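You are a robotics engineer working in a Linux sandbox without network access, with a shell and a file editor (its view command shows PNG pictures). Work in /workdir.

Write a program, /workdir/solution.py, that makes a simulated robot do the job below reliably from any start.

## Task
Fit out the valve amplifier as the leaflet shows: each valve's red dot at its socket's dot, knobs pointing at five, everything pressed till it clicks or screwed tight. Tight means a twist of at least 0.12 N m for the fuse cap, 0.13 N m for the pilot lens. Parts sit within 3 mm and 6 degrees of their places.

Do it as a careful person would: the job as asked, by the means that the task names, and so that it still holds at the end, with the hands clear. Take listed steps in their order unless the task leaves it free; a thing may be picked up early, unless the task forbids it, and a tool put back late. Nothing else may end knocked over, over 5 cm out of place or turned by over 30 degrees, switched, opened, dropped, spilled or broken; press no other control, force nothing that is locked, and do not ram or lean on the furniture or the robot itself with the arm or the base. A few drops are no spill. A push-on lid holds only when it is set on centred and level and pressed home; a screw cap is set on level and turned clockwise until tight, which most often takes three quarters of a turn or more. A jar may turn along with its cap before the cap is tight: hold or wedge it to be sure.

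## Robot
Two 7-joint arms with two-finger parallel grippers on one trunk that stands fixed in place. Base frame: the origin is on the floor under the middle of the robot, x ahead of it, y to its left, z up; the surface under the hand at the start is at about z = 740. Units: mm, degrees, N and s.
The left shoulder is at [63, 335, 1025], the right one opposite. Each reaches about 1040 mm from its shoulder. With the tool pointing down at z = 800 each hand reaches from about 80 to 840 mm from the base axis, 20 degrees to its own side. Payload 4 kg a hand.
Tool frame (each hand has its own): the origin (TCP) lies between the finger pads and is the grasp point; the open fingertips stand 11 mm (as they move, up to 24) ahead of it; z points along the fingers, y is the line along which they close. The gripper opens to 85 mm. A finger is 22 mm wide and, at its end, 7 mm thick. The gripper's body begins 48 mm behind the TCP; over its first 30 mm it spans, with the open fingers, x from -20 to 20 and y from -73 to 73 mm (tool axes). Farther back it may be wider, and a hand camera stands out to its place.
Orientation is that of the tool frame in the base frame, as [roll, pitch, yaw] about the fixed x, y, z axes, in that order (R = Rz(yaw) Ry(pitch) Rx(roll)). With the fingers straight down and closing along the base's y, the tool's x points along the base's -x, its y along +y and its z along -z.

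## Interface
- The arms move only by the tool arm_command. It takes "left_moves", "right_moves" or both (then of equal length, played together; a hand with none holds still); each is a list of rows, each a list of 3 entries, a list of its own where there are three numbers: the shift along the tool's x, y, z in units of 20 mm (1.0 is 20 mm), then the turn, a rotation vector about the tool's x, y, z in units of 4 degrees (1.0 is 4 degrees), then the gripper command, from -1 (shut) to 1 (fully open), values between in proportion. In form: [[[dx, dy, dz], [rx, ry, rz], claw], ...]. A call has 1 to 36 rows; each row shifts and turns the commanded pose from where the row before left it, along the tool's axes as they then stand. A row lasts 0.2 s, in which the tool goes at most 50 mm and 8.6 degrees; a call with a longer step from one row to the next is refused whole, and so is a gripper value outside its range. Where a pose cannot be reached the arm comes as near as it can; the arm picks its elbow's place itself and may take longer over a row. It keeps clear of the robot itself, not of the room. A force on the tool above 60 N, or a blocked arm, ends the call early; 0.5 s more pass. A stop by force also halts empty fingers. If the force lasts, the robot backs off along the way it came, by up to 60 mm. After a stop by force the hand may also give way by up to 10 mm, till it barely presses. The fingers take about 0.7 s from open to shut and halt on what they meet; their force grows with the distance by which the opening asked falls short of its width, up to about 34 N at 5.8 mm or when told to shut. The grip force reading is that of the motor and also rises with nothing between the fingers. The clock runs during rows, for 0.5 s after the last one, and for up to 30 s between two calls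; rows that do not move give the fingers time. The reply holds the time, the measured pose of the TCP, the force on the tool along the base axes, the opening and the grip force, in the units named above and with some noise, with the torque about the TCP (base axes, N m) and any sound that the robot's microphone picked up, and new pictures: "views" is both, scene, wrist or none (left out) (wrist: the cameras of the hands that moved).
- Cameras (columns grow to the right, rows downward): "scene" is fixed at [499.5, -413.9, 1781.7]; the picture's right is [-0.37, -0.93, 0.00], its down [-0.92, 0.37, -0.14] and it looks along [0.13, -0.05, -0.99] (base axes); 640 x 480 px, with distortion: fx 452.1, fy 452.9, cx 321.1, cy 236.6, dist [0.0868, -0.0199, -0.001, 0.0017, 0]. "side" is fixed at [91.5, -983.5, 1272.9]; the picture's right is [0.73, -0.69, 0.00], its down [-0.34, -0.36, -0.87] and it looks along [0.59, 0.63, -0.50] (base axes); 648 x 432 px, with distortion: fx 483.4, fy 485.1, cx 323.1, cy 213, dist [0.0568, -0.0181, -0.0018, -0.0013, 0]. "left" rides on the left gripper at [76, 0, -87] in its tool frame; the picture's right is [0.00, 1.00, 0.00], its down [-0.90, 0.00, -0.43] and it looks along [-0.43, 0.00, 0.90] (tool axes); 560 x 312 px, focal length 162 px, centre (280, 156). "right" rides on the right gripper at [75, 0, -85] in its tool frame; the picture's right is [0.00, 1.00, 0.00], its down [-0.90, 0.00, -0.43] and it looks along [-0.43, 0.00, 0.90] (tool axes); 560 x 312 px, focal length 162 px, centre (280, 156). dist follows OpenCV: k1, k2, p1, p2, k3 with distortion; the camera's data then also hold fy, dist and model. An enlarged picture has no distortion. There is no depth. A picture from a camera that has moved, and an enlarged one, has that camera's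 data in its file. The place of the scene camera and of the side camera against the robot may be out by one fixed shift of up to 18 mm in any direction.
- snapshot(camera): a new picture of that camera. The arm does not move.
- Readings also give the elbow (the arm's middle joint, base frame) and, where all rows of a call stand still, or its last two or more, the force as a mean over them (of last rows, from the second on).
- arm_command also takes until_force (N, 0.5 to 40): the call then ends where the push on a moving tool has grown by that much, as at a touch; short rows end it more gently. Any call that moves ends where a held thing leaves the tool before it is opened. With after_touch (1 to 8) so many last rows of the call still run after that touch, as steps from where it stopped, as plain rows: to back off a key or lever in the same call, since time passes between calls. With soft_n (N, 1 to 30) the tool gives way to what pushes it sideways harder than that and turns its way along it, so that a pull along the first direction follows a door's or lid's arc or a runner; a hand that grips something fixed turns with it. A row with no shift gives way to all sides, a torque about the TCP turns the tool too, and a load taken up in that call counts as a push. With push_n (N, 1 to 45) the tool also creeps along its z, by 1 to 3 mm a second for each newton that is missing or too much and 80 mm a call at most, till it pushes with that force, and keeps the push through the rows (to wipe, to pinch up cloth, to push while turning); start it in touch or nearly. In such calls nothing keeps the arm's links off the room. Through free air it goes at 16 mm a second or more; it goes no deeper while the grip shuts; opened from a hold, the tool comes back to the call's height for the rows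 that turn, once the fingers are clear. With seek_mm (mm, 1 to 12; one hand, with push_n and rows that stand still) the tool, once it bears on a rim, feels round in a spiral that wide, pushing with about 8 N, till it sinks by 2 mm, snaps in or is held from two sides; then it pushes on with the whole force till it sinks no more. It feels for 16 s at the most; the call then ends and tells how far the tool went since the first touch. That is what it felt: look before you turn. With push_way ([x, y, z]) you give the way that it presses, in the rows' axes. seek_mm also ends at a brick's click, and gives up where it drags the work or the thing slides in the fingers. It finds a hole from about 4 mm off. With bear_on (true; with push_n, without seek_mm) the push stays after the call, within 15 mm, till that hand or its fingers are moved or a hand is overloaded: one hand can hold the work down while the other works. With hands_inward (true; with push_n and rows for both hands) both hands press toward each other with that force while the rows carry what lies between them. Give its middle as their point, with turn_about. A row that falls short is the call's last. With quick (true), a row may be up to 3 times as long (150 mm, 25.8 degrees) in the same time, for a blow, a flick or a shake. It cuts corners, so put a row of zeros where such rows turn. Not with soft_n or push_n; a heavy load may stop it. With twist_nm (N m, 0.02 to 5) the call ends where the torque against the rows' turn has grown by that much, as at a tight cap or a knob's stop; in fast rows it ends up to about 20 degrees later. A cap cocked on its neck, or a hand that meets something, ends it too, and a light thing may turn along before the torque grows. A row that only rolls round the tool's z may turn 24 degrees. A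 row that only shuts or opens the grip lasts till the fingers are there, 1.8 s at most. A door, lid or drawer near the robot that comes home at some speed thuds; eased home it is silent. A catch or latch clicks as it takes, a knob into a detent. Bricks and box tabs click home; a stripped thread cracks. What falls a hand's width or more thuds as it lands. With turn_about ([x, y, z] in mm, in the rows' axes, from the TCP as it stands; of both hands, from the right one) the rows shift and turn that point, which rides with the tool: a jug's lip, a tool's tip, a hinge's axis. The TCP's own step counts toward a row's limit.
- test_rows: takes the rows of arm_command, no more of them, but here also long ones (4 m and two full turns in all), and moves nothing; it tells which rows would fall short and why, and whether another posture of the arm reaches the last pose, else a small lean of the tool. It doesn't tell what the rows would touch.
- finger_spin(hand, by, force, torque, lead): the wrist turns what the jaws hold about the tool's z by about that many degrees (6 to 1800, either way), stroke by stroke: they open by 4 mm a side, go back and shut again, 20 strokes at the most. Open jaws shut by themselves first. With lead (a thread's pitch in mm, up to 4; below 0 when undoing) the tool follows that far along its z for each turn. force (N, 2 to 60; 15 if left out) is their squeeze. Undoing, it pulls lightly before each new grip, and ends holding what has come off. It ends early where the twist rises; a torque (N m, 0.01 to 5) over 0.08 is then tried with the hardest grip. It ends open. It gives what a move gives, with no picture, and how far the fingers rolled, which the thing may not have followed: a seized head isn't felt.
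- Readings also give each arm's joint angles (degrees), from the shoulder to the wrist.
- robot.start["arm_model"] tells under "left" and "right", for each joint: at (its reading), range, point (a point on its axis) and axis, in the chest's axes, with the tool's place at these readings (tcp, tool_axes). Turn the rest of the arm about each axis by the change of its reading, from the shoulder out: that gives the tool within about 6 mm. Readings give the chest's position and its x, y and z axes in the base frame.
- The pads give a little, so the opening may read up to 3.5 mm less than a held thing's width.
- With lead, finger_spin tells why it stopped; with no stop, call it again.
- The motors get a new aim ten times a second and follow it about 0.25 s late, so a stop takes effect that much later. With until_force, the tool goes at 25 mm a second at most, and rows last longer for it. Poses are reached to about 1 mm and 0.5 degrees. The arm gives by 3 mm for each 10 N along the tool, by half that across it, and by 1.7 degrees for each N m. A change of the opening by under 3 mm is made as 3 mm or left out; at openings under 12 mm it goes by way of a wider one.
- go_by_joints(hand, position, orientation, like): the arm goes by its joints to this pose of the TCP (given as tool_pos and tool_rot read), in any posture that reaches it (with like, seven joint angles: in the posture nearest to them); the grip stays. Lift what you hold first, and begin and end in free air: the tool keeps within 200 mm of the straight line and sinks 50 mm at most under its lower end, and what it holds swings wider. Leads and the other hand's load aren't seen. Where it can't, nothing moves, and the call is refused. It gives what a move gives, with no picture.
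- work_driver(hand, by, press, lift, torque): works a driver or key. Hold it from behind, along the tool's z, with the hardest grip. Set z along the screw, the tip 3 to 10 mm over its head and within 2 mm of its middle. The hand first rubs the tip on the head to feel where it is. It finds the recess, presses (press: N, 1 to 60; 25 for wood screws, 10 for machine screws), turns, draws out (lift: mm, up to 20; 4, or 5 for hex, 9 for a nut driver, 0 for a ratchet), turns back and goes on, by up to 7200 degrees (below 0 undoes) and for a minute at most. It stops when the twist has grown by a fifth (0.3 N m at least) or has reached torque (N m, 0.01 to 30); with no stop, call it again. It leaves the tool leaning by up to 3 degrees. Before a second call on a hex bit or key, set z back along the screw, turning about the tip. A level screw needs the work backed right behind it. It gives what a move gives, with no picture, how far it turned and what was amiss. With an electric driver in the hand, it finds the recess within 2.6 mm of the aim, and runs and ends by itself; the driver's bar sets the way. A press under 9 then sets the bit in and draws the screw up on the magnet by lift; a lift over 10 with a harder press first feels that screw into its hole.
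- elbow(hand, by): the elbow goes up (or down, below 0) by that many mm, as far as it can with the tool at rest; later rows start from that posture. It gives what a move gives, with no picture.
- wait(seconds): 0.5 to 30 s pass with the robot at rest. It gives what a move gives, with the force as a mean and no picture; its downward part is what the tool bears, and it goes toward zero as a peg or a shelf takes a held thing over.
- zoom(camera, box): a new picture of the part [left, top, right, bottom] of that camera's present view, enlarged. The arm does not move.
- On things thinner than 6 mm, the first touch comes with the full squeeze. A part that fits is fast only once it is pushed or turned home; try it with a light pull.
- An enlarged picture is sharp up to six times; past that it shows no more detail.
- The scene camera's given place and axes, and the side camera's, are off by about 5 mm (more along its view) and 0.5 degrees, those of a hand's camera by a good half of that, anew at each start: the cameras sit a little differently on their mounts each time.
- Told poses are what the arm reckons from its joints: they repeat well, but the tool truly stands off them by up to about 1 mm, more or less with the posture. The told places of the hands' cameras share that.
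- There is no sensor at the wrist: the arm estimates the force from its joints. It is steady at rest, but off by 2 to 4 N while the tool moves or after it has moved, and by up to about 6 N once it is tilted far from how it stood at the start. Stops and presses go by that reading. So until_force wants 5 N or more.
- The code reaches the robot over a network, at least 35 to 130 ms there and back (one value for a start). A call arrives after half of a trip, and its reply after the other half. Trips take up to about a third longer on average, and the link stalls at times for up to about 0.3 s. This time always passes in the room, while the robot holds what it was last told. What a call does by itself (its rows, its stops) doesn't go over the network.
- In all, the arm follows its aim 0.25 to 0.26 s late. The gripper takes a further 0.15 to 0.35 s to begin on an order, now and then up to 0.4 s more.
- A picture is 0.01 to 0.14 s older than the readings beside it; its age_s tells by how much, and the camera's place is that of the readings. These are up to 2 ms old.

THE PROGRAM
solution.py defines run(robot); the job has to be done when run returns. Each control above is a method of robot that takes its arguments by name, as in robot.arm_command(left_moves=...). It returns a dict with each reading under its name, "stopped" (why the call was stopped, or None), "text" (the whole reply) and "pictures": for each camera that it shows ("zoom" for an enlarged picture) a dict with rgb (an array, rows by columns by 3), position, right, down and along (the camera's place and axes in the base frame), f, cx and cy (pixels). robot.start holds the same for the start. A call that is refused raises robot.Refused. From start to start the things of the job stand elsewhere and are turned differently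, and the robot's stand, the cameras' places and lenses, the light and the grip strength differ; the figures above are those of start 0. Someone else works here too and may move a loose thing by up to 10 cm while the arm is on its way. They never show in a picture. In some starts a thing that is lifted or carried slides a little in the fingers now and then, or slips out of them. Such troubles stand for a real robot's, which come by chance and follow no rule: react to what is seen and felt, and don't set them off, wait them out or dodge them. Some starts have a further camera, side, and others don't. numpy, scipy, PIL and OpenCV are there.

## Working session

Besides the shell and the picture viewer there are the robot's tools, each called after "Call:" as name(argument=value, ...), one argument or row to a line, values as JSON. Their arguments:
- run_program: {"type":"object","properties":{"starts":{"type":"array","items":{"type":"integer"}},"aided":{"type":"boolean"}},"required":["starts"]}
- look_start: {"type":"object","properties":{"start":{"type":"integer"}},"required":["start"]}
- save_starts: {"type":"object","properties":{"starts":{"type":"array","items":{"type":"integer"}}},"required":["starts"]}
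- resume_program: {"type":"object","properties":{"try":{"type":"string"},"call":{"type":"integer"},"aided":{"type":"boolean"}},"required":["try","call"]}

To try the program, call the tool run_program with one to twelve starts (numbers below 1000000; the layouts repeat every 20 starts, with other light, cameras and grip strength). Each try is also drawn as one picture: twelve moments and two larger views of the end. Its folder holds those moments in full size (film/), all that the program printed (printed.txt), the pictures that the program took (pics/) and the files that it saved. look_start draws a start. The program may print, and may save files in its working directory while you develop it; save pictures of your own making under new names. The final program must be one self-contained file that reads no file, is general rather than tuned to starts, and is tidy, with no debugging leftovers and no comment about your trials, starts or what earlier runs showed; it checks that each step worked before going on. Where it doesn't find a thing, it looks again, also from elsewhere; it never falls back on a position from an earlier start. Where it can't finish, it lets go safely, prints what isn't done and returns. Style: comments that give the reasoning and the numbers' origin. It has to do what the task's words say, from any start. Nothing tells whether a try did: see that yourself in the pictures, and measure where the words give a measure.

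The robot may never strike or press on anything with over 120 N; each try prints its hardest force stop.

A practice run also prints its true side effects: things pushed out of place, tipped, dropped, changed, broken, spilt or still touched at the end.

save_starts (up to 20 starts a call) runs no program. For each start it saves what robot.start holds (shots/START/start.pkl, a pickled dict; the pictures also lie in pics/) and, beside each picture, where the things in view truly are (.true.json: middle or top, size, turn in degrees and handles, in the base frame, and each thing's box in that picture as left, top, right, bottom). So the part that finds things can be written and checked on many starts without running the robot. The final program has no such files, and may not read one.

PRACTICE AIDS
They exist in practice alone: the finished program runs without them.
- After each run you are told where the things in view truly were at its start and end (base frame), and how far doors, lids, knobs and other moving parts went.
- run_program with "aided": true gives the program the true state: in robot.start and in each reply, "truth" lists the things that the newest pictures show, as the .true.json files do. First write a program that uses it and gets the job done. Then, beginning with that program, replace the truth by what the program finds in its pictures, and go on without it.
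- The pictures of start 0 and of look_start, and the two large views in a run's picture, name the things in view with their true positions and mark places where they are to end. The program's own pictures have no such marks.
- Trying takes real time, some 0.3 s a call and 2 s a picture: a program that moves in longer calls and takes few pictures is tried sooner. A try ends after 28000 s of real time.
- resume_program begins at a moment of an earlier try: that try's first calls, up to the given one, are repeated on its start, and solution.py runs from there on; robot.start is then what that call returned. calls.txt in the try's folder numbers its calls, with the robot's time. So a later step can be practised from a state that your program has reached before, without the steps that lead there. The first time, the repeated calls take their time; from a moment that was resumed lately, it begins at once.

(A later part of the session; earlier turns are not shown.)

```bash
cd /workdir; ls runs | tail -30; grep 'DROPPED\|GAVE\|CRASH' runs/065*/log.txt
```

```text
060_start258
060_start259
060_start260
060_start261
060_start262
060_start263
060_start264
060_start265
060_start266
061_start259
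062_start267
062_start268
062_start269
062_start270
062_start271
062_start272
062_start273
062_start274
063_start270
064_start270
065_start275
065_start276
065_start277
065_start278
065_start279
065_start280
065_start281
065_start282
065_start283
065_start284
runs/065_start275/log.txt: 650 544 DROPPED pilot bulb row 12 of 19 [ 669.1 -416.9  844. ]
runs/065_start275/log.txt: 706 604 DROPPED fuse row 10 of 17 [ 722.9 -416.6  868.3]
runs/065_start275/log.txt: 825 713 DROPPED pilot lens row 6 of 36 [ 410.7 -654.   797.8]
runs/065_start275/log.txt: 929 789 DROPPED fuse cap row 2 of 16 [ 664.5 -607.   841.2]
runs/065_start276/log.txt: 606 556 DROPPED pilot bulb row 8 of 21 [ 640.6 -581.5  829.4]
runs/065_start276/log.txt:1158 1014 GAVE UP pilot bulb the pilot bulb is no longer where it was
runs/065_start277/log.txt: 967 702 DROPPED fuse cap row 5 of 16 [ 610.  -463.1  826.6]
runs/065_start278/log.txt: 704 604 DROPPED pilot bulb row 2 of 9 [ 664.1 -405.7  843.7]
runs/065_start278/log.txt: 999 885 DROPPED pilot lens row 10 of 29 [ 460.9 -638.2  802. ]
runs/065_start278/log.txt:1119 989 DROPPED fuse cap row 2 of 16 [ 552.5 -519.8  797.4]
runs/065_start279/log.txt: 549 485 DROPPED pilot bulb row 8 of 21 [ 719.4 -588.6  888.7]
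runs/065_start279/log.txt:1193 1088 GAVE UP guard rail no guard rail could be found
runs/065_start280/log.txt: 856 631 DROPPED fuse row 5 of 16 [ 700.4 -531.1  867.6]
runs/065_start280/log.txt:1553 1388 GAVE UP knob the fingers can't get at the knob
runs/065_start281/log.txt: 628 593 DROPPED pilot lens row 11 of 19 [ 494.2 -595.6  795.7]
runs/065_start283/log.txt: 713 569 DROPPED fuse row 0 of 16 [ 642.9 -659.6  832.7]
runs/065_start283/log.txt: 867 680 DROPPED fuse cap row 1 of 8 [ 431.8 -550.2  796.7]
```

```bash
cd /workdir; cat mk.sh; cat rl.sh; cat sl.sh; cat hs.sh; wc -l src/*.py
```

```text
#!/bin/bash
# solution.py = src/*.py ; with arguments, exp/ARG.py are appended (dev hooks / experiments)
cd /workdir
python3 - "$@" <<'PY'
import glob,sys
parts=[open(f).read().strip('\n') for f in sorted(glob.glob('src/*.py'))]
text='\n\n\n'.join(parts)+'\n'
open('dev/prog.py','w').write(text)
for a in sys.argv[1:]: text+='\n\n'+open(f'exp/{a}.py').read()
open('solution.py','w').write(text)
import runpy; assert 'run' in runpy.run_path('solution.py') or print('no run') or 1
PY
#!/bin/bash
# recovery log: rl.sh RUN [fromcall] [tocall]
awk -v a=${2:-0} -v b=${3:-99999} '$2>=a && $2<=b' runs/$1/log.txt | awk '/DROPPED/{on=1} /> fit_part/{on=0} on||/ ! |GAVE|CRASH/' | grep -v 'arm_co\|finger\|> exam\|> grasp\|inspect\|> put_down\|< install\|> recover\|MOVED\|INHAND\|> make_room\|< make_room'"${G:+\\|$G}" | sed "s/ valve//g; s/ s0.00//g; s/array//g; s/'//g; s/  */ /g; s/\[ /[/g; s/ \]/]/g; s/^ *[0-9]* //; s/the held thing left the tool/DROP/" | cut -c1-${W:-125}
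sl () 
{ 
    awk -v a=$2 -v b=$3 '$2>=a && $2<=b' runs/$1/log.txt | grep -v '> exam\|> grasp\|> inspect\|> put_down' | sed "s/stopped in row [0-9]* (right hand): the force on the tool changed by as much as was asked[^']*/TOUCH/; s/stopped in row 10 (right hand): it sank[^']*/SANK/; s/the right tool went since the first touch:/went/; s/ valve//g; s/ s0.00//g; s/arm_co //; s/array//g; s/'//g; s/  */ /g; s/\[ /[/g; s/ \]/]/g; s/^ *[0-9]* //" | cut -c1-${W:-190}
}
sl "$@"
#!/bin/bash
# hitch summary
for r in runs/$1*; do echo "== $r $(tail -1 $r/log.txt | awk '{print $1}')s $(grep -m1 STOCK $r/log.txt | sed 's/.*missing//') $(grep -h finger $r/log.txt | grep -o 'rolled: [0-9]*' | awk '{printf $2" "}')"; grep ' ! \|> nudge\|CRASH\|left the tool' $r/log.txt | grep -v '! \(restage\|install\|fit_part\) .*\(no longer\|met some\|did not shut\)' | sed "s/ valve//g; s/'//g; s/  */ /g; s/\[ /[/g; s/^ *[0-9]* //; s/ s[0-9].*//" | cut -c1-${W:-90} | head -${N:-14}; done
    16 src/00_head.py
    65 src/10_base.py
   161 src/20_shapes.py
    55 src/25_parts.py
   205 src/30_pictures.py
   301 src/40_bench.py
    50 src/45_relief.py
   157 src/50_arm.py
   162 src/55_holds.py
   336 src/60_looking.py
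   221 src/70_moving.py
   281 src/80_fitting.py
    19 src/90_run.py
  2029 total
```

```bash
cd /workdir; cat src/00_head.py src/10_base.py src/20_shapes.py src/25_parts.py
```

```text
"""Fits out the valve amplifier with the right arm, in the leaflet's order.

Every thing is a small model of convex solids. The same models are matched to the hand camera's
pictures, tell what hides what, and make a height map that the hand is kept above.
Units: mm, degrees, N.
"""
import collections
import contextlib
import functools
import itertools

import cv2
import numpy as np
from scipy import ndimage
from scipy.optimize import least_squares
from scipy.spatial.transform import Rotation
UP = np.array([0.0, 0.0, 1.0])


class Trouble(Exception):
    """A step did not work; the caller looks again and tries once more."""

    def __init__(self, text, *lost):
        super().__init__(text)
        self.lost = lost  # the things that may no longer be where they were


def vec(*values):
    return np.array(values, float)


def unit(v):
    return v / (np.linalg.norm(v, axis=-1, keepdims=True) + 1e-12)


def ramp(x, low, high):
    return np.clip((x - low) / (high - low), 0, 1)


def turn(axis, degrees):
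    return Rotation.from_rotvec(unit(np.asarray(axis, float)) * np.radians(degrees)).as_matrix()


def level(azimuth):
    """The level unit vector (or vectors) with this azimuth."""
    a = np.radians(azimuth)
    return np.stack([np.cos(a), np.sin(a), 0 * a], -1)


def azimuth_of(v):
    return np.degrees(np.arctan2(v[1], v[0]))


def wrap(degrees, about=0.0):
    return (degrees - about + 180) % 360 - 180 + about


def angle_between(a, b):
    return np.degrees(np.arccos(np.clip(unit(a) @ unit(b), -1, 1)))


def grid(*ranges):
    """All combinations of the given values, one to a row."""
    return np.stack(np.meshgrid(*ranges, indexing="ij"), -1).reshape(-1, len(ranges)).astype(float)


def attitude(heading, pitch=0.0, roll=0.0):
    """The tool's axes. With pitch and roll zero the fingers point down and the camera is on the
    side of `heading`. Pitch swings the fingers toward that side and keeps the closing line level;
    roll tips the closing line."""
    angles = np.stack(np.broadcast_arrays(heading, roll, np.negative(pitch)), -1)
    turnings = Rotation.from_euler("ZXY", angles.reshape(-1, 3), degrees=True).as_matrix()
    return turnings.reshape(*angles.shape, 3) * [1, -1, -1]


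def angles_of(axes):
    """Heading, pitch and roll: the inverse of attitude()."""
    heading = azimuth_of(axes[:, 1]) + 90
    roll = -np.degrees(np.arcsin(np.clip(axes[2, 1], -1, 1)))
    fingers = (turn(UP, heading) @ turn([1, 0, 0], roll)).T @ axes[:, 2]
    return vec(wrap(heading), np.degrees(np.arctan2(fingers[0], -fingers[2])), roll)
# ---------------------------------------------------------------- shapes

COLOURS = ("grey", "smoky", "bright", "pale", "black", "white", "red", "green", "brown", "pine", "gold", "glint")
SHINY = ("grey", "smoky", "bright", "pale", "black", "brown")  # seen at a slant, these only mirror or let through what is around them


def spread(length, step):
    """Fractions at the middles of equal pieces of about `step`."""
    n = max(1, round(length / step))
    return (np.arange(n) + 0.5) / n


class Solid:
    """A convex stack of polygons, with sample points on its skin and its edges. The colours are
    those of the bottom, of each band and of the top; None where the look can't be foretold."""

    def __init__(self, rings, colours, step, clear=False):
        self.corners, self.colours, self.clear = np.concatenate(rings), colours, clear
        n = len(rings[0])
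        lid = unit(rings[-1].mean(0) - rings[0].mean(0))
        # The bottom and the top are bands that shrink to a point.
        rings = [0 * rings[0] + rings[0].mean(0), *rings, 0 * rings[-1] + rings[-1].mean(0)]
        normals, offsets, skin, edges = [], [], [], []
        for band, (low, high) in enumerate(zip(rings, rings[1:])):
            low2, high2 = np.roll(low, -1, 0), np.roll(high, -1, 0)
            cap = band in (0, len(colours) - 1)
            normals.append(np.tile(lid if band else -lid, (n, 1)) if cap else unit(np.cross(high2 - low, high - low2)))
            offsets.append(np.sum(normals[-1] * low, 1))
            rise = spread(np.linalg.norm(high - low, axis=1).mean(), step)[:, None]
            for i in range(n):
                face, up = band * n + i, high[i] - low[i]
                across = spread(max(np.linalg.norm(low2[i] - low[i]), np.linalg.norm(high2[i] - high[i])), step)
                da, db = (low2[i] - low[i]) / len(across), (high2[i] - high[i]) / len(across)
                for s in across * len(across):
                    a, b = low[i] + s * da, high[i] + s * db
                    area = np.linalg.norm(np.cross(da + rise * (db - da), b - a), axis=1) / len(rise)
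                    skin.append(np.c_[a + rise * (b - a), area, 0 * area + face, 0 * area + band])
                    edges += [[*a, *da, face, face - n]] if band else []
                edges += [] if cap else [[*(low[i] + t * up), *up / len(rise), face, band * n + (i - 1) % n] for t in rise]
        self.normals, self.offsets = np.concatenate(normals), np.concatenate(offsets)
        self.skin, self.edges = np.concatenate(skin), np.array(edges)
        self.faces = self.edges[:, 6:].astype(int)
        self.sharp = np.prod(self.normals[self.faces], 1).sum(1) < 0.8
        self.planes = np.c_[self.normals, self.offsets][n - 1:1 - n]

    def crossing(self, points, ways):
        """Where the lines point + t * way enter and leave; they miss where that is out of order."""
        slope = ways @ self.planes[:, :3].T
        t = (self.planes[:, 3] - points @ self.planes[:, :3].T) / np.where(np.abs(slope) < 1e-9, 1e-9, slope)
        return np.where(slope <= -1e-9, t, -1e9).max(1), np.where(slope > -1e-9, t, 1e9).min(1)


def lathe(outline, colours, at=(0, 0), clear=False):
    """A round solid from (height, radius) pairs."""
    rings = [level(np.arange(20) * 18.0) * radius + [*at, height] for height, radius in outline]
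    return Solid(rings, colours, np.clip(outline[0][1] / 3.5, 1.5, 8), clear)


def drum(low, high, radius, side=None, top=None, bottom=None, **how):
    return lathe([(low, radius), (high, radius)], (bottom, side, top), **how)


def prism(polygon, zs, side=None, top=None, step=8.0):
    return Solid([np.c_[polygon, [z] * len(polygon)] for z in zs], (None, side, top), step)


def block(xs, ys, zs, side=None, top=None, step=8.0):
    (x0, x1), (y0, y1) = sorted(xs), sorted(ys)
    return prism([(x0, y0), (x1, y0), (x1, y1), (x0, y1)], zs, side, top, step)


class Shape:
    """Solids in a frame of their own: the origin is the middle of the foot, z the upright axis."""

    def __init__(self, name, *solids, turned=True, droop=0.0, dot=None):
        self.name, self.solids = name, solids
        self.turned = turned  # it looks the same from all round
        self.droop = droop  # lying, its top end is lower by this angle
        self.dot = dot  # radius and height of a valve's red dot on its side
        corners = np.concatenate([s.corners for s in solids])
        self.length = corners[:, 2].max()
        self.radius = np.linalg.norm(corners[:, :2], axis=1).max()
        self.size = np.linalg.norm(corners - UP * self.length / 2, axis=1).max()
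        self.hull = np.concatenate([s.edges[:, :3] for s in solids] + [s.skin[:, :3] for s in solids])

    def hides(self, points, eye, own=False):
        ways = unit(eye - points)
        hidden = np.zeros(len(points), bool)
        for solid in self.solids:
            if not (own and solid.clear):
                enter, leave = solid.crossing(points, ways)
                hidden |= (leave > np.maximum(enter, 0) + 1.5) & (enter < np.linalg.norm(eye - points, axis=1))
        return hidden

    def seen_from(self, eye):
        """The skin (point, colour, weight) and the edges (point, way across, weight) in sight. A
        band weighs as the root of its apparent area, so that small marks have a say too."""
        skin, edges = [np.zeros((0, 5))], []
        for solid in self.solids:
            slant = np.sum(solid.normals[solid.skin[:, 4].astype(int)] * unit(eye - solid.skin[:, :3]), 1)
            for band, colour in enumerate(solid.colours):
                area = solid.skin[:, 3] * slant * (ramp(slant, 0.45, 0.8) if colour in SHINY else 1)
                chosen = np.flatnonzero((solid.skin[:, 5] == band) & (area > 0)) if colour else []
                if len(chosen):
                    chosen = chosen[~self.hides(solid.skin[chosen, :3], eye, True)]
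                    weight = area[chosen] / np.sqrt(area[chosen].sum() + 20)
                    skin.append(np.c_[solid.skin[chosen, :3], np.full(len(chosen), COLOURS.index(colour)), weight])
            one, other = (solid.normals @ eye > solid.offsets)[solid.faces].T
            shown = solid.edges[(one != other) | (one & solid.sharp & (not solid.clear))]
            across = np.cross(shown[:, 3:6], unit(eye - shown[:, :3]))
            edges.append(np.c_[shown[:, :3], unit(across), np.linalg.norm(across, axis=1)])
        edges = np.concatenate(edges)
        return np.concatenate(skin), edges[~self.hides(edges[:, :3], eye, True)]


class Thing:
    """A shape at a place. The x axis points to a valve's dot, or along a knob's pointer."""

    def __init__(self, shape, foot, axes):
        self.shape, self.foot, self.axes = shape, foot, axes
        self.score, self.checked = 0.0, False  # how well it matches, and whether that was seen from close by
        self.upset = False  # it has fallen or been knocked, and may rest any way up

    @property
    def middle(self):
        return self.at(UP * self.shape.length / 2)

    @property
    def top(self):
        return self.at(UP * self.shape.length)

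    @property
    def standing(self):
        return self.axes[2, 2] > 0.7

    @property
    def inverted(self):
        return self.axes[2, 2] < -0.7

    @property
    def yaw(self):
        return azimuth_of(self.axes[:, 0])

    def at(self, local):
        return self.foot + local @ self.axes.T

    def local(self, points):
        return (points - self.foot) @ self.axes

    def moved(self, shift, turning=np.eye(3)):
        return Thing(self.shape, self.middle + shift + turning @ (self.foot - self.middle), turning @ self.axes)

    def contains(self, points):
        return any((self.local(points) @ s.planes[:, :3].T < s.planes[:, 3]).all(1).any() for s in self.shape.solids)

    def hides(self, points, eye):
        ways = unit(points - eye)
        near = np.linalg.norm(np.cross(ways, self.middle - eye), axis=1) < self.shape.size
        if near.any():
            near[near] = self.shape.hides(self.local(points[near]), self.local(eye))
        return near
# ---------------------------------------------------------------- the kit
# Sizes were measured on enlarged pictures of the parts, to about half a millimetre.


def valve(name, base, radius, length, micas, droop, dot):
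    """Pins and base, clear glass, gold rods up to the grey anode between two mica discs, a mirrored dome."""
    start, shoulder = base[-1].corners[:, 2].max(), length - 0.55 * radius
    dome = [(shoulder + 0.55 * radius * np.sin(a), radius * np.cos(a)) for a in (0, 0.45, 0.9, 1.35)]
    return Shape(name, *base, drum(start, shoulder, radius, clear=True), drum(start + 1, micas[0] - 1.5, 2.8, "gold"),
                 drum(*micas, 0.68 * radius, "smoky"), *[drum(h - 0.5, h + 0.5, radius - 2.2, "glint") for h in micas],
                 lathe(dome, (None, None, "grey", "bright", "grey")), droop=droop, dot=dot)


RECTIFIER = valve("rectifier valve", [drum(0, 12, 9.5), drum(12, 31, 16.5, "brown")], 14.5, 86, (41.5, 70.5), 3.5, (16.5, 22))
POWER = valve("power valve", [drum(0, 12, 9.5), drum(12, 31, 16.5, "black")], 15.5, 100, (41.5, 83.5), 2, (16.5, 22))
PREAMP = valve("preamp valve", [drum(0, 7, 6.2, bottom="smoky")], 10.5, 56, (16.8, 44.3), 1, (10.5, 28.8))
CAN = Shape("shield can", drum(0, 56, 14.5, "bright", "bright", "black"))
BULB = Shape("pilot bulb", drum(0, 10, 4.4),
             lathe([(10, 4.4), (15, 5.3), (20, 5.2), (23.5, 3.7), (25, 1.5)], (None, *["white"] * 5)))
FUSE = Shape("fuse", drum(0, 6, 3.1, "bright", None, "pale"), drum(6, 26, 3, clear=True), drum(26, 32, 3.1, "bright", "pale"))
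LENS = Shape("pilot lens", drum(0, 12, 9.5, "grey"), lathe([(12, 9.5), (25, 9.5), (29, 5.5)], (None, *["green"] * 3)))
CAP = Shape("fuse cap", drum(0, 20.5, 9.7, "black", "black", "black"))
KNOB = Shape("knob", drum(0, 13, 11.1, "red", "red", "red"),
             prism([(-13.6, -5), (-2.5, -5.75), (17.5, -1.2), (17.5, 1.2), (-2.5, 5.75), (-13.6, 5)], (13, 21), "red", "red", 2),
             block((0, 16.4), (-0.9, 0.9), (21, 21.2), None, "white", 1.5), turned=False)
RACK = Shape("valve rack", block((-91, 91), (-56, 56), (0, 22), None, "pine"), turned=False)
STAND = Shape("rail stand", block((-40.5, 40.5), (-63, 63), (0, 20), None, "pine"), turned=False)
FUSE_BLOCK = Shape("fuse block", block((-48.5, 48.5), (-20, 20), (0, 16), None, "pine", 5), turned=False)


def rod(start, end):
    """A piece of a rail's chromed tube, in its x-z plane."""
    ring = level(np.arange(20) * 18.0) @ turn([0, 1, 0], np.degrees(np.arctan2(end[0] - start[0], end[1] - start[1]))).T * 4
    return Solid([ring + (x, 0, z) for x, z in (start, end)], (None, "bright", None), 3)


# A rail's x axis lies along its bar. Its bends have a radius of 16.
ARCH = [(-48, 120), (-45.9, 128), (-40, 133.9), (-32, 136), (32, 136), (40, 133.9), (45.9, 128), (48, 120)]
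RAIL = Shape("guard rail", *[drum(0, 120, 4, "bright", at=(x, 0)) for x in (-48, 48)],
             *map(rod, ARCH, ARCH[1:]), turned=False)

PLATE = 53.5  # the chassis plate above the bench
# Places on the plate, from its middle: x to the rear, y to the left.
OCTAL_SOCKETS = [(55, 47), (55, -4), (55, -55)]
NOVAL_SOCKETS = [(-6, 20), (-6, -32), (-6, -84)]
SOCKET_DOTS = np.array([(x - 25.5, y, 0) for x, y in OCTAL_SOCKETS] + [(x - 20, y, 0) for x, y in NOVAL_SOCKETS])
FUSE_HOLDER, PILOT_HOLDER = (-12, 100), (-62, 100)
SHAFTS = [(-65, 30), (-65, -35), (-65, -100)]
RAIL_PLACES = [(0, -167), (0, 167)]  # the far one first, or the near one would be in its way
CHASSIS = Shape("chassis", block((-95, 95), (-180, 180), (-PLATE, 0), step=40),
                block((27, 88), (82, 154), (0, 62), step=40), block((30, 88), (-154, -92), (0, 56), step=40),
                *[drum(0, 12.8, 16.5, at=p) for p in OCTAL_SOCKETS], *[drum(0, 14.3, 12, at=p) for p in NOVAL_SOCKETS],
                drum(0, 8, 11, at=FUSE_HOLDER), drum(0, 8.5, 11, at=PILOT_HOLDER), *[drum(0, 15, 5, at=p) for p in SHAFTS])
# The ledge behind the chassis and the leaflet on it, in the chassis' frame.
LEDGE = Shape("ledge", block((128, 250), (-700, 700), (-PLATE, 30), step=200), block((145, 250), (-230, 220), (30, 200), step=200))
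```

```bash
cd /workdir; cat src/50_arm.py src/55_holds.py
```

```text
# ---------------------------------------------------------------- the arm


def fingertip(width):
    """How far the fingertips stand ahead of the TCP: they swing on links 57 mm long."""
    return np.sqrt(57.15 ** 2 - (width / 2 - 5.5) ** 2) - 32.5


@functools.lru_cache(None)
def fingers(width):
    tip, solids = fingertip(width), []
    for side in (-1, 1):
        for half, thickness, back in ((11, 8, (0, 18)), (11, 11, (18, 28)), (12, 14, (28, 38)), (19.5, 14, (38, 62)),
                                      (13.5, 23, (40, 45)), (13.5, 31, (45, 62))):
            solids.append(block((-half, half), (side * width / 2, side * (width / 2 + thickness)),
                                (tip - back[1], tip - back[0]), step=3 if half < 13 else 6))
    return Shape("fingers", *solids)


# The gripper's body, the wrist and the camera, in the tool's frame.
BODY = Shape("hand", block((-20, 20), (-66, 66), (-95, -48)), drum(-360, -78, 47), block((40, 100), (-26, 26), (-115, -72)))


@functools.lru_cache(None)
def hand_points(*widths):
    return np.concatenate([BODY.hull[::3]] + [fingers(round(w)).hull for w in widths])


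class Arm:
    """The right arm. Rows are steps from the pose last asked for, so that pose is kept in `aim`."""

    def __init__(self, robot):
        self.robot, self.camera, self.clicked = robot, Camera(), False
        self.shunned = []  # poses at which a grip has failed
        self.read(robot.start)
        self.aim, self.opening = (self.position, self.axes), self.width
        self.first = Picture(robot.start["pictures"]["right"], self.camera)
        self.eye, self.eye_axes = (self.first.eye - self.position) @ self.axes, self.axes.T @ self.first.axes
        model, chest = robot.start["arm_model"]["right"], np.array(robot.start["chest position"])
        base, shoulder, _, elbow, _, wrist, _ = np.array(model["point"])
        shoulder = vec(*base[:2], shoulder[2])
        self.shoulder = chest + shoulder @ np.array(robot.start["chest axes"])
        self.nimble = self.shoulder + vec(450, -150, -50)  # here the joints are in the middle of their ranges
        self.links = np.linalg.norm([elbow - shoulder, wrist - elbow, model["tcp"] - wrist], axis=1)

    def read(self, reply):
        self.position = np.array(reply["right_tool_pos"], float)
        self.axes = Rotation.from_euler("xyz", reply["right_tool_rot"], degrees=True).as_matrix()
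        self.width, self.force = reply["right_width"], np.array(reply["right_force"])
        self.stopped, self.clock, self.elbow = reply["stopped"] or "", reply["clock"], np.array(reply["right_elbow"])
        self.clicked |= "heard: snap" in reply["text"]
        return reply

    def wrist_joints(self, positions, axes):
        """Reach to spare, and about the last three joints' angles with the elbow up."""
        upper, fore, hand = self.links
        fingers_way = axes[..., 2]
        line = positions - hand * fingers_way - self.shoulder
        distance = np.linalg.norm(line, axis=-1, keepdims=True)
        side = unit(np.cross(UP, line))
        bend = np.arccos(np.clip((distance ** 2 + fore ** 2 - upper ** 2) / (2 * distance * fore), -1, 1))
        forearm = unit(line) * np.cos(bend) + np.cross(side, unit(line)) * np.sin(bend)
        hinge = unit(np.cross(forearm, fingers_way))

        def angle(a, b, about):
            return np.degrees(np.arctan2(np.sum(np.cross(a, b) * about, -1), np.sum(a * b, -1)))

        spare = np.minimum(upper + fore - distance[..., 0], distance[..., 0] - 270)
        return spare, angle(side, hinge, -forearm), angle(forearm, fingers_way, hinge), angle(hinge, -axes[..., 1], -fingers_way)

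    def reaches(self, positions, axes, slack=1.0):
        """The limits are 175, 117 and 175 degrees; the arm picks its elbow itself, hence the margins.
        A nearly straight wrist has to whirl round at every sideways move: it is kept for full stretch."""
        spare, q5, q6, q7 = self.wrist_joints(positions, axes)
        bent = q6 > np.where((spare < 60 - 35 * slack) & (np.abs(q5) < 25 - 10 * slack), 6 + 2 * slack, 18 + 8 * slack)
        return (spare > 5 * slack) & (np.abs(q5) < 125 - 15 * slack) & bent & (q6 < 116 - 4 * slack) & (np.abs(q7) < 170 - 15 * slack)

    def send(self, rows, **options):
        claw = float(np.clip(self.opening / 42.5 - 1, -1, 1))
        self.read(self.robot.arm_command(right_moves=[[*row, claw] for row in rows], views="none", **options))
        if self.stopped or "push_n" in options:
            self.aim = self.position, self.axes

    def rest(self, rows=1, **options):
        self.send([[[0, 0, 0], [0, 0, 0]]] * rows, **options)

    def follow(self, poses, step=40.0, **options):
        """Goes through the poses in straight lines. Returns False if a stop ended that early."""
        rows, (position, axes) = [], self.aim
        for goal, goal_axes in poses:
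            turning = Rotation.from_matrix(axes.T @ goal_axes).as_rotvec()
            n = int(max(np.linalg.norm(goal - position) / step, np.degrees(np.linalg.norm(turning)) / 8.4)) + 1
            for _ in range(n):
                rows.append([(axes.T @ (goal - position) / n / 20).tolist(), (np.degrees(turning) / n / 4).tolist()])
                axes = axes @ Rotation.from_rotvec(turning / n).as_matrix()
            position = goal
        rows += [[[0, 0, 0], [0, 0, 0]]] * 2  # the arm is still creeping half a second after its last step
        for first in range(0, len(rows), 36):
            self.send(rows[first:first + 36], **options)
            if self.stopped:
                return False
        # The joints stick by up to 0.7 mm either way, so a reading corrects the aim only in part.
        error = Rotation.from_matrix(self.axes @ axes.T).as_rotvec()
        share = 0.3 if np.linalg.norm(self.position - position) < 4 and np.linalg.norm(error) < 0.04 else 1.0
        self.aim = position + share * (self.position - position), Rotation.from_rotvec(share * error).as_matrix() @ axes
        return True

    def go(self, position, axes=None, step=40.0, **options):
        """A short straight move that has to arrive."""
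        if not self.follow([(position, self.aim[1] if axes is None else axes)], step, **options):
            raise Trouble(self.stopped)

    def traverse(self, poses):
        """A long way that has to be gone to its end. The arm moves its joints as little as it can, so
        its elbow drifts out and down toward the boxes on the side bench, fastest with the hand tilted
        by 40 degrees or more. It is raised again at the end, and between short stretches of that kind."""
        first = 0
        for last, (_, axes) in enumerate(poses, 1):
            if last == len(poses) or last - first >= 4 and angle_between(axes[:, 2], -UP) > 40:
                if not self.follow(poses[first:last], 45):
                    raise Trouble(self.stopped)
                first, line = last, self.position - self.links[2] * self.axes[:, 2] - self.shoulder
                if angle_between(np.cross(line, self.elbow - self.shoulder), np.cross(line, UP)) > 30:
                    self.read(self.robot.elbow(hand="right", by=300))
                    self.aim = self.position, self.axes

    def by_joints(self, position, axes):
        """Goes to the pose in a fresh posture, when rows have led a joint to its limit."""
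        line, (_, q5, q6, q7) = position - self.shoulder, self.wrist_joints(position, axes)
        try:
            self.read(self.robot.go_by_joints(
                hand="right", position=position.tolist(), orientation=Rotation.from_matrix(axes).as_euler("xyz", degrees=True).tolist(),
                like=[float(q) for q in (azimuth_of(line), 45, 0, 70, q5, q6, q7)]))
        except self.robot.Refused as refusal:
            raise Trouble(str(refusal)) from refusal
        self.aim = self.position, self.axes

    def feel(self, position, force=6.0):
        """Creeps toward the position; tells whether it touched something on the way."""
        return not self.follow([(position, self.aim[1])], 2.0, until_force=force)

    def press(self, force, rows=10, **options):
        """Pushes straight down, giving way sideways so that the part finds its own line."""
        self.rest(rows, push_n=force, push_way=(self.axes.T @ -UP).tolist(), **options)

    def grip(self, opening):
        self.opening = opening
        self.rest()

    def picture(self, point=None, across=170.0):
        """An enlarged picture that is `across` mm high at the point."""
        seen = ((point - self.position) @ self.axes - self.eye) @ self.eye_axes
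        scale, whole = self.first.f / max(seen[2], 1), vec(*self.first.rgb.shape[1::-1])
        half = whole / 2 * np.clip(across * scale / whole[1], 1 / 6, 1)
        middle = np.clip(self.first.centre + scale * seen[:2], half, whole - half)
        reply = self.robot.zoom(camera="right", box=[*(middle - half).tolist(), *(middle + half).tolist()])
        return Picture(reply["pictures"]["zoom"], self.camera, Thing(fingers(round(self.width)), self.position, self.axes))
# ---------------------------------------------------------------- ways to hold a part

# width: between the pads. depths: of the fingertips below the top, the best first. home: the
# foot's height over the plate when fitted. entry: how much higher it may first touch something.
# loose: how much higher it may rest when it is in its hole. push: the force that takes it
# home. ending: how one knows that it is there.
Handling = collections.namedtuple("Handling", "width depths home entry loose push ending")
HANDLING = {
    RECTIFIER: Handling(29, (34, 28, 22), 1.8, 12, 9, 30, "click"),
    POWER: Handling(31, (34, 28, 22), 1.8, 12, 9, 30, "click"),
    PREAMP: Handling(21, (28, 22, 17), 1.5, 14, 6, 22, "click"),
    CAN: Handling(29, (26, 20), 4.5, 54, 1.5, 22, "click"),
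    KNOB: Handling(12, (9, 7), 4, 12, 2, 18, "click"),
    BULB: Handling(10.5, (11, 9), 0, 10, 1, 10, "depth"),
    FUSE: Handling(6.3, (8, 6), -11.5, 21, 11, 8, "depth"),
    CAP: Handling(19.5, (11,), 3.2, 19, 4, 6, "tight"),
    LENS: Handling(19, (18, 15), 3, 23, 6, 6, "tight"),
    RAIL: Handling(9.5, (19,), -19.5, 21, 19, 20, "depth"),  # its bar feels square: 8 mm over flats, 11 over corners
}
GAPS = (3.5, 6, 10)  # between each open finger and the part

# The tool's pose in the part's frame, the width between the pads, and the opening on the way there.
Hold = collections.namedtuple("Hold", "position axes width opening")


def way_in(axes):
    """The steepest direction, upward, that leaves the part midway between the fingers."""
    return unit(UP - axes[..., 1] * axes[..., 2:, 1])


def rate_poses(positions, axes, width, arm, relief):
    """For each tool pose: what it costs to grip or let go there (infinite where the hand can't be),
    and the best opening."""
    costs, openings = np.full(positions.shape[:-1], np.inf), np.zeros(positions.shape[:-1])
    trial = arm.reaches(positions, axes) & arm.reaches(positions + 60 * UP, axes, 0.5) & (axes[..., 2, 2] < 0)
    trial[trial] = relief.room(hand_points(width), positions[trial], axes[trial]) > 0
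    rise = 30 - relief.gaps(hand_points(width + 20), positions[trial], axes[trial], 10)  # on the way there
    trial[trial] = arm.reaches(positions[trial] + np.outer(rise, UP), axes[trial], 0)
    for gap in GAPS:
        points, room = hand_points(width, width + 2 * gap), np.zeros(trial.shape)
        room[trial] = relief.room(points, positions[trial], axes[trial])
        tilted = (room > 0) & (np.abs(axes[..., 2, 1]) > 0.1)
        room[tilted] = np.minimum(room[tilted], relief.room(points, positions[tilted] + 25 * way_in(axes[tilted]), axes[tilted]))
        # Things are placed to about a millimetre, so the first few millimetres of room count most.
        cost = 10 / np.maximum(room, 1e-9) + 8 / gap
        better = (room > 0) & (cost < costs)
        costs[better], openings[better] = cost[better], width + 2 * gap
        trial &= room > 0
    for position, shunned_axes in arm.shunned:
        costs += 6 * (np.linalg.norm(positions - position, axis=-1) < 8) * (np.sum(axes * shunned_axes, (-2, -1)) > 2.9)
    return costs + np.abs(arm.wrist_joints(positions, axes)[3]) / 150, openings


class Holds:
    """A table of holds. The fingers' middle line runs through `points`, and the tips reach `past` them."""

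    def __init__(self, width, axes, points, past, costs):
        self.width, self.axes, self.costs = width, axes, costs
        self.positions = points - axes[..., 2] * (fingertip(width) - past)[..., None]

    def rate(self, part, arm, relief):
        return rate_poses(part.at(self.positions), part.axes @ self.axes, self.width, arm, relief)

    def best(self, costs, openings):
        """The least cost, with the holds' own added, and its hold."""
        costs = costs + self.costs
        i = np.unravel_index(costs.argmin(), costs.shape)
        return costs[i], Hold(self.positions[i], self.axes[i], self.width, openings[i])


@functools.lru_cache(None)
def top_holds(shape):
    """Holds of a standing part, a row for each heading. The closing line stays level, or the pads
    would tilt the part. A valve feels eight-sided, with a corner at its dot, and turns in the
    fingers unless it is held by two flats. A part that is screwed has to be on the tool's axis."""
    if shape is RAIL:
        return rail_holds()
    how = HANDLING[shape]
    headings = np.arange(22.5, 360, 45) if shape.dot else np.arange(0, 360, 15) if shape.turned else vec(0, 180)
    pitch, depth = grid((0, 8, -8, 12, -12, 16, -16, 20, -20, 26, -26, 34, -34, 44, -44), how.depths).T
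    past = np.minimum(10, 0.4 * depth)
    return Holds(how.width, attitude(headings[:, None], pitch), np.outer(shape.length - depth + past, UP), past, np.abs(pitch) / 12 + (max(how.depths) - depth) / 10)


def sets_down(shape, hold, down):
    """Whether the hand, in this hold, stays above the bench when the part's direction `down` points down."""
    under = 0 if down[2] < -0.7 else shape.length if down[2] > 0.7 else shape.hull[:, 1].max()
    points = hand_points(hold.width, hold.width + 20)
    lowest = hold.position @ down + (points @ (hold.axes.T @ down) - 0.06 * np.minimum(points[:, 2], 0)).max()  # it may be 3 degrees off
    return lowest < under - 1.5 and abs(hold.axes[:, 1] @ down) < 0.1


def underside(hold):
    """The direction across the part that points down when it is laid down from this hold."""
    return level(azimuth_of(hold.axes[:, 2]))


@functools.lru_cache(None)
def side_holds(shape, down):
    """Holds across a part that lies with its azimuth `down` toward the bench, or stands on its head
    (None). Pitch counts from its top. Those that let it be stood up at once cost least, then those
    that let it be laid down. A knob may be caught by its skirt or by its pointer."""
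    width, length = 31 if shape is KNOB else round(2 * shape.radius, 1), shape.length
    spins, pitches = (range(0, 360, 20), (126, 135, 145, 160, 180)) if down is None else (down + vec(0, 15, -15, 30, -30), (45, 54, 62, 70, 80, 90, 105, 120, 135))
    spin, flip, pitch, share, past = grid(spins, (0, 180), pitches, (0.3, 0.42, 0.55, 0.68, 0.8), (8, 5, 2.5, 0.5, -2, -4.5, -7, -9.5)[:8 if length < 35 else 4]).T
    axes = attitude(spin + flip, np.where(flip, -pitch, pitch))
    # Only a corner of the pads, 22 mm wide, reaches round a thin part. They cover its axis between these two marks.
    sine, cosine, lean = np.sin(np.radians(pitch)) + 1e-9, np.abs(np.cos(np.radians(pitch))) + 1e-9, np.where(pitch < 90, 1, -1)
    near, far, deep = np.maximum(-past / cosine, -11 / sine), np.minimum(11 / sine, 16), past * sine + 11 * cosine
    heights = share * length - lean * (near + far) / 2
    beyond = np.where(pitch < 90, length - heights, heights) * cosine + shape.radius * sine + past - fingertip(width)  # toward the palm
    on_skirt = share * length - (far - near) / 2 < (9 if shape is KNOB else length)
    fits = (deep > 0.4) & (beyond < 44) & on_skirt
    costs = np.abs(pitch - 65) / 20 + 6 * np.abs(share - 0.55) + np.minimum(np.exp(1 - past / 2.5), 2.5) + 1 / np.maximum(deep, 0.4)
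    costs += 0 if down is None else np.abs(spin - down) / 15
    holds = Holds(width, axes[fits], np.outer(heights[fits], UP), past[fits], costs[fits])
    for i, hold in enumerate(Hold(*pose, width, 0) for pose in zip(holds.positions, holds.axes)):
        holds.costs[i] += 0 if sets_down(shape, hold, -UP) else 6 if sets_down(shape, hold, underside(hold)) else 12
    return holds


@functools.lru_cache(None)
def end_holds(shape, down):
    """Holds of a lying part by its two ends, for one that has no room beside it. The pads, 22 mm
    wide, may be off its middle."""
    flip, lean, off, past = grid((1, -1), (0, 10, -10, 20, -20, 32, -32, 45, -45), (0, 3, -3, 6, -6), (6, 3, 0.8)).T
    closing, way = np.outer(flip, UP), level(down + lean)
    points = level(down + lean + 90) * off[:, None] + UP * shape.length / 2
    return Holds(shape.length, np.stack([np.cross(closing, way), closing, way], -1), points, past, 7 + np.abs(lean) / 20 + np.abs(off) / 3 + 3 / past)


@functools.lru_cache(None)
def rail_holds():
    """Holds of a rail by the middle of its bar, a row for each lean along it. The stand is so far off
    that the hand may have to lean across the bar as well; the first column doesn't."""
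    flip, pitch = grid((0, 180), (10, 18, 26, 34)).T
    roll = np.array(sorted(range(-30, 31, 2), key=abs))
    axes = attitude(flip[:, None], pitch[:, None], roll)
    return Holds(HANDLING[RAIL].width, axes, UP * 136 + 0 * axes[..., 2], np.full(axes.shape[:2], 15.0), pitch[:, None] / 20 + np.abs(roll) / 4)


def far_holds(part, outward):
    """Holds of a part at the end of the arm's reach, with the fingers nearly in line with the forearm
    and their lowest corner just above the bench. A part that lies askew will turn between them."""
    pitch, past, lift = grid(range(24, 60, 2), (6, 2), (2, 4, 7)).T
    axes, hull = attitude(outward, pitch), part.at(part.shape.hull)
    heights = hull[:, 2].min() + lift + 11 * np.sin(np.radians(pitch)) + past * np.cos(np.radians(pitch))
    points = part.middle + np.outer(heights - part.middle[2], UP)
    return Holds(np.ptp(hull @ level(outward + 90)), part.axes.T @ axes, part.local(points), past, 8 + pitch / 12 + 3 / past + lift / 10)


def holds_for(part, shoulder):
    """The tables of holds that suit the part as it rests."""
    down, line = round(azimuth_of(-part.axes[2])), part.middle - shoulder
    if part.standing:
        tables = [top_holds(part.shape)]
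    elif part.inverted:
        tables = [side_holds(part.shape, None)]
    else:
        tables = [side_holds(part.shape, down)] + ([end_holds(part.shape, down)] if part.shape.length < 65 else [])
    # Up to 850 mm from the shoulder the hand can still lean by as little as 25 degrees.
    return tables + ([far_holds(part, azimuth_of(line))] if np.linalg.norm(line[:2]) > 850 else [])
```

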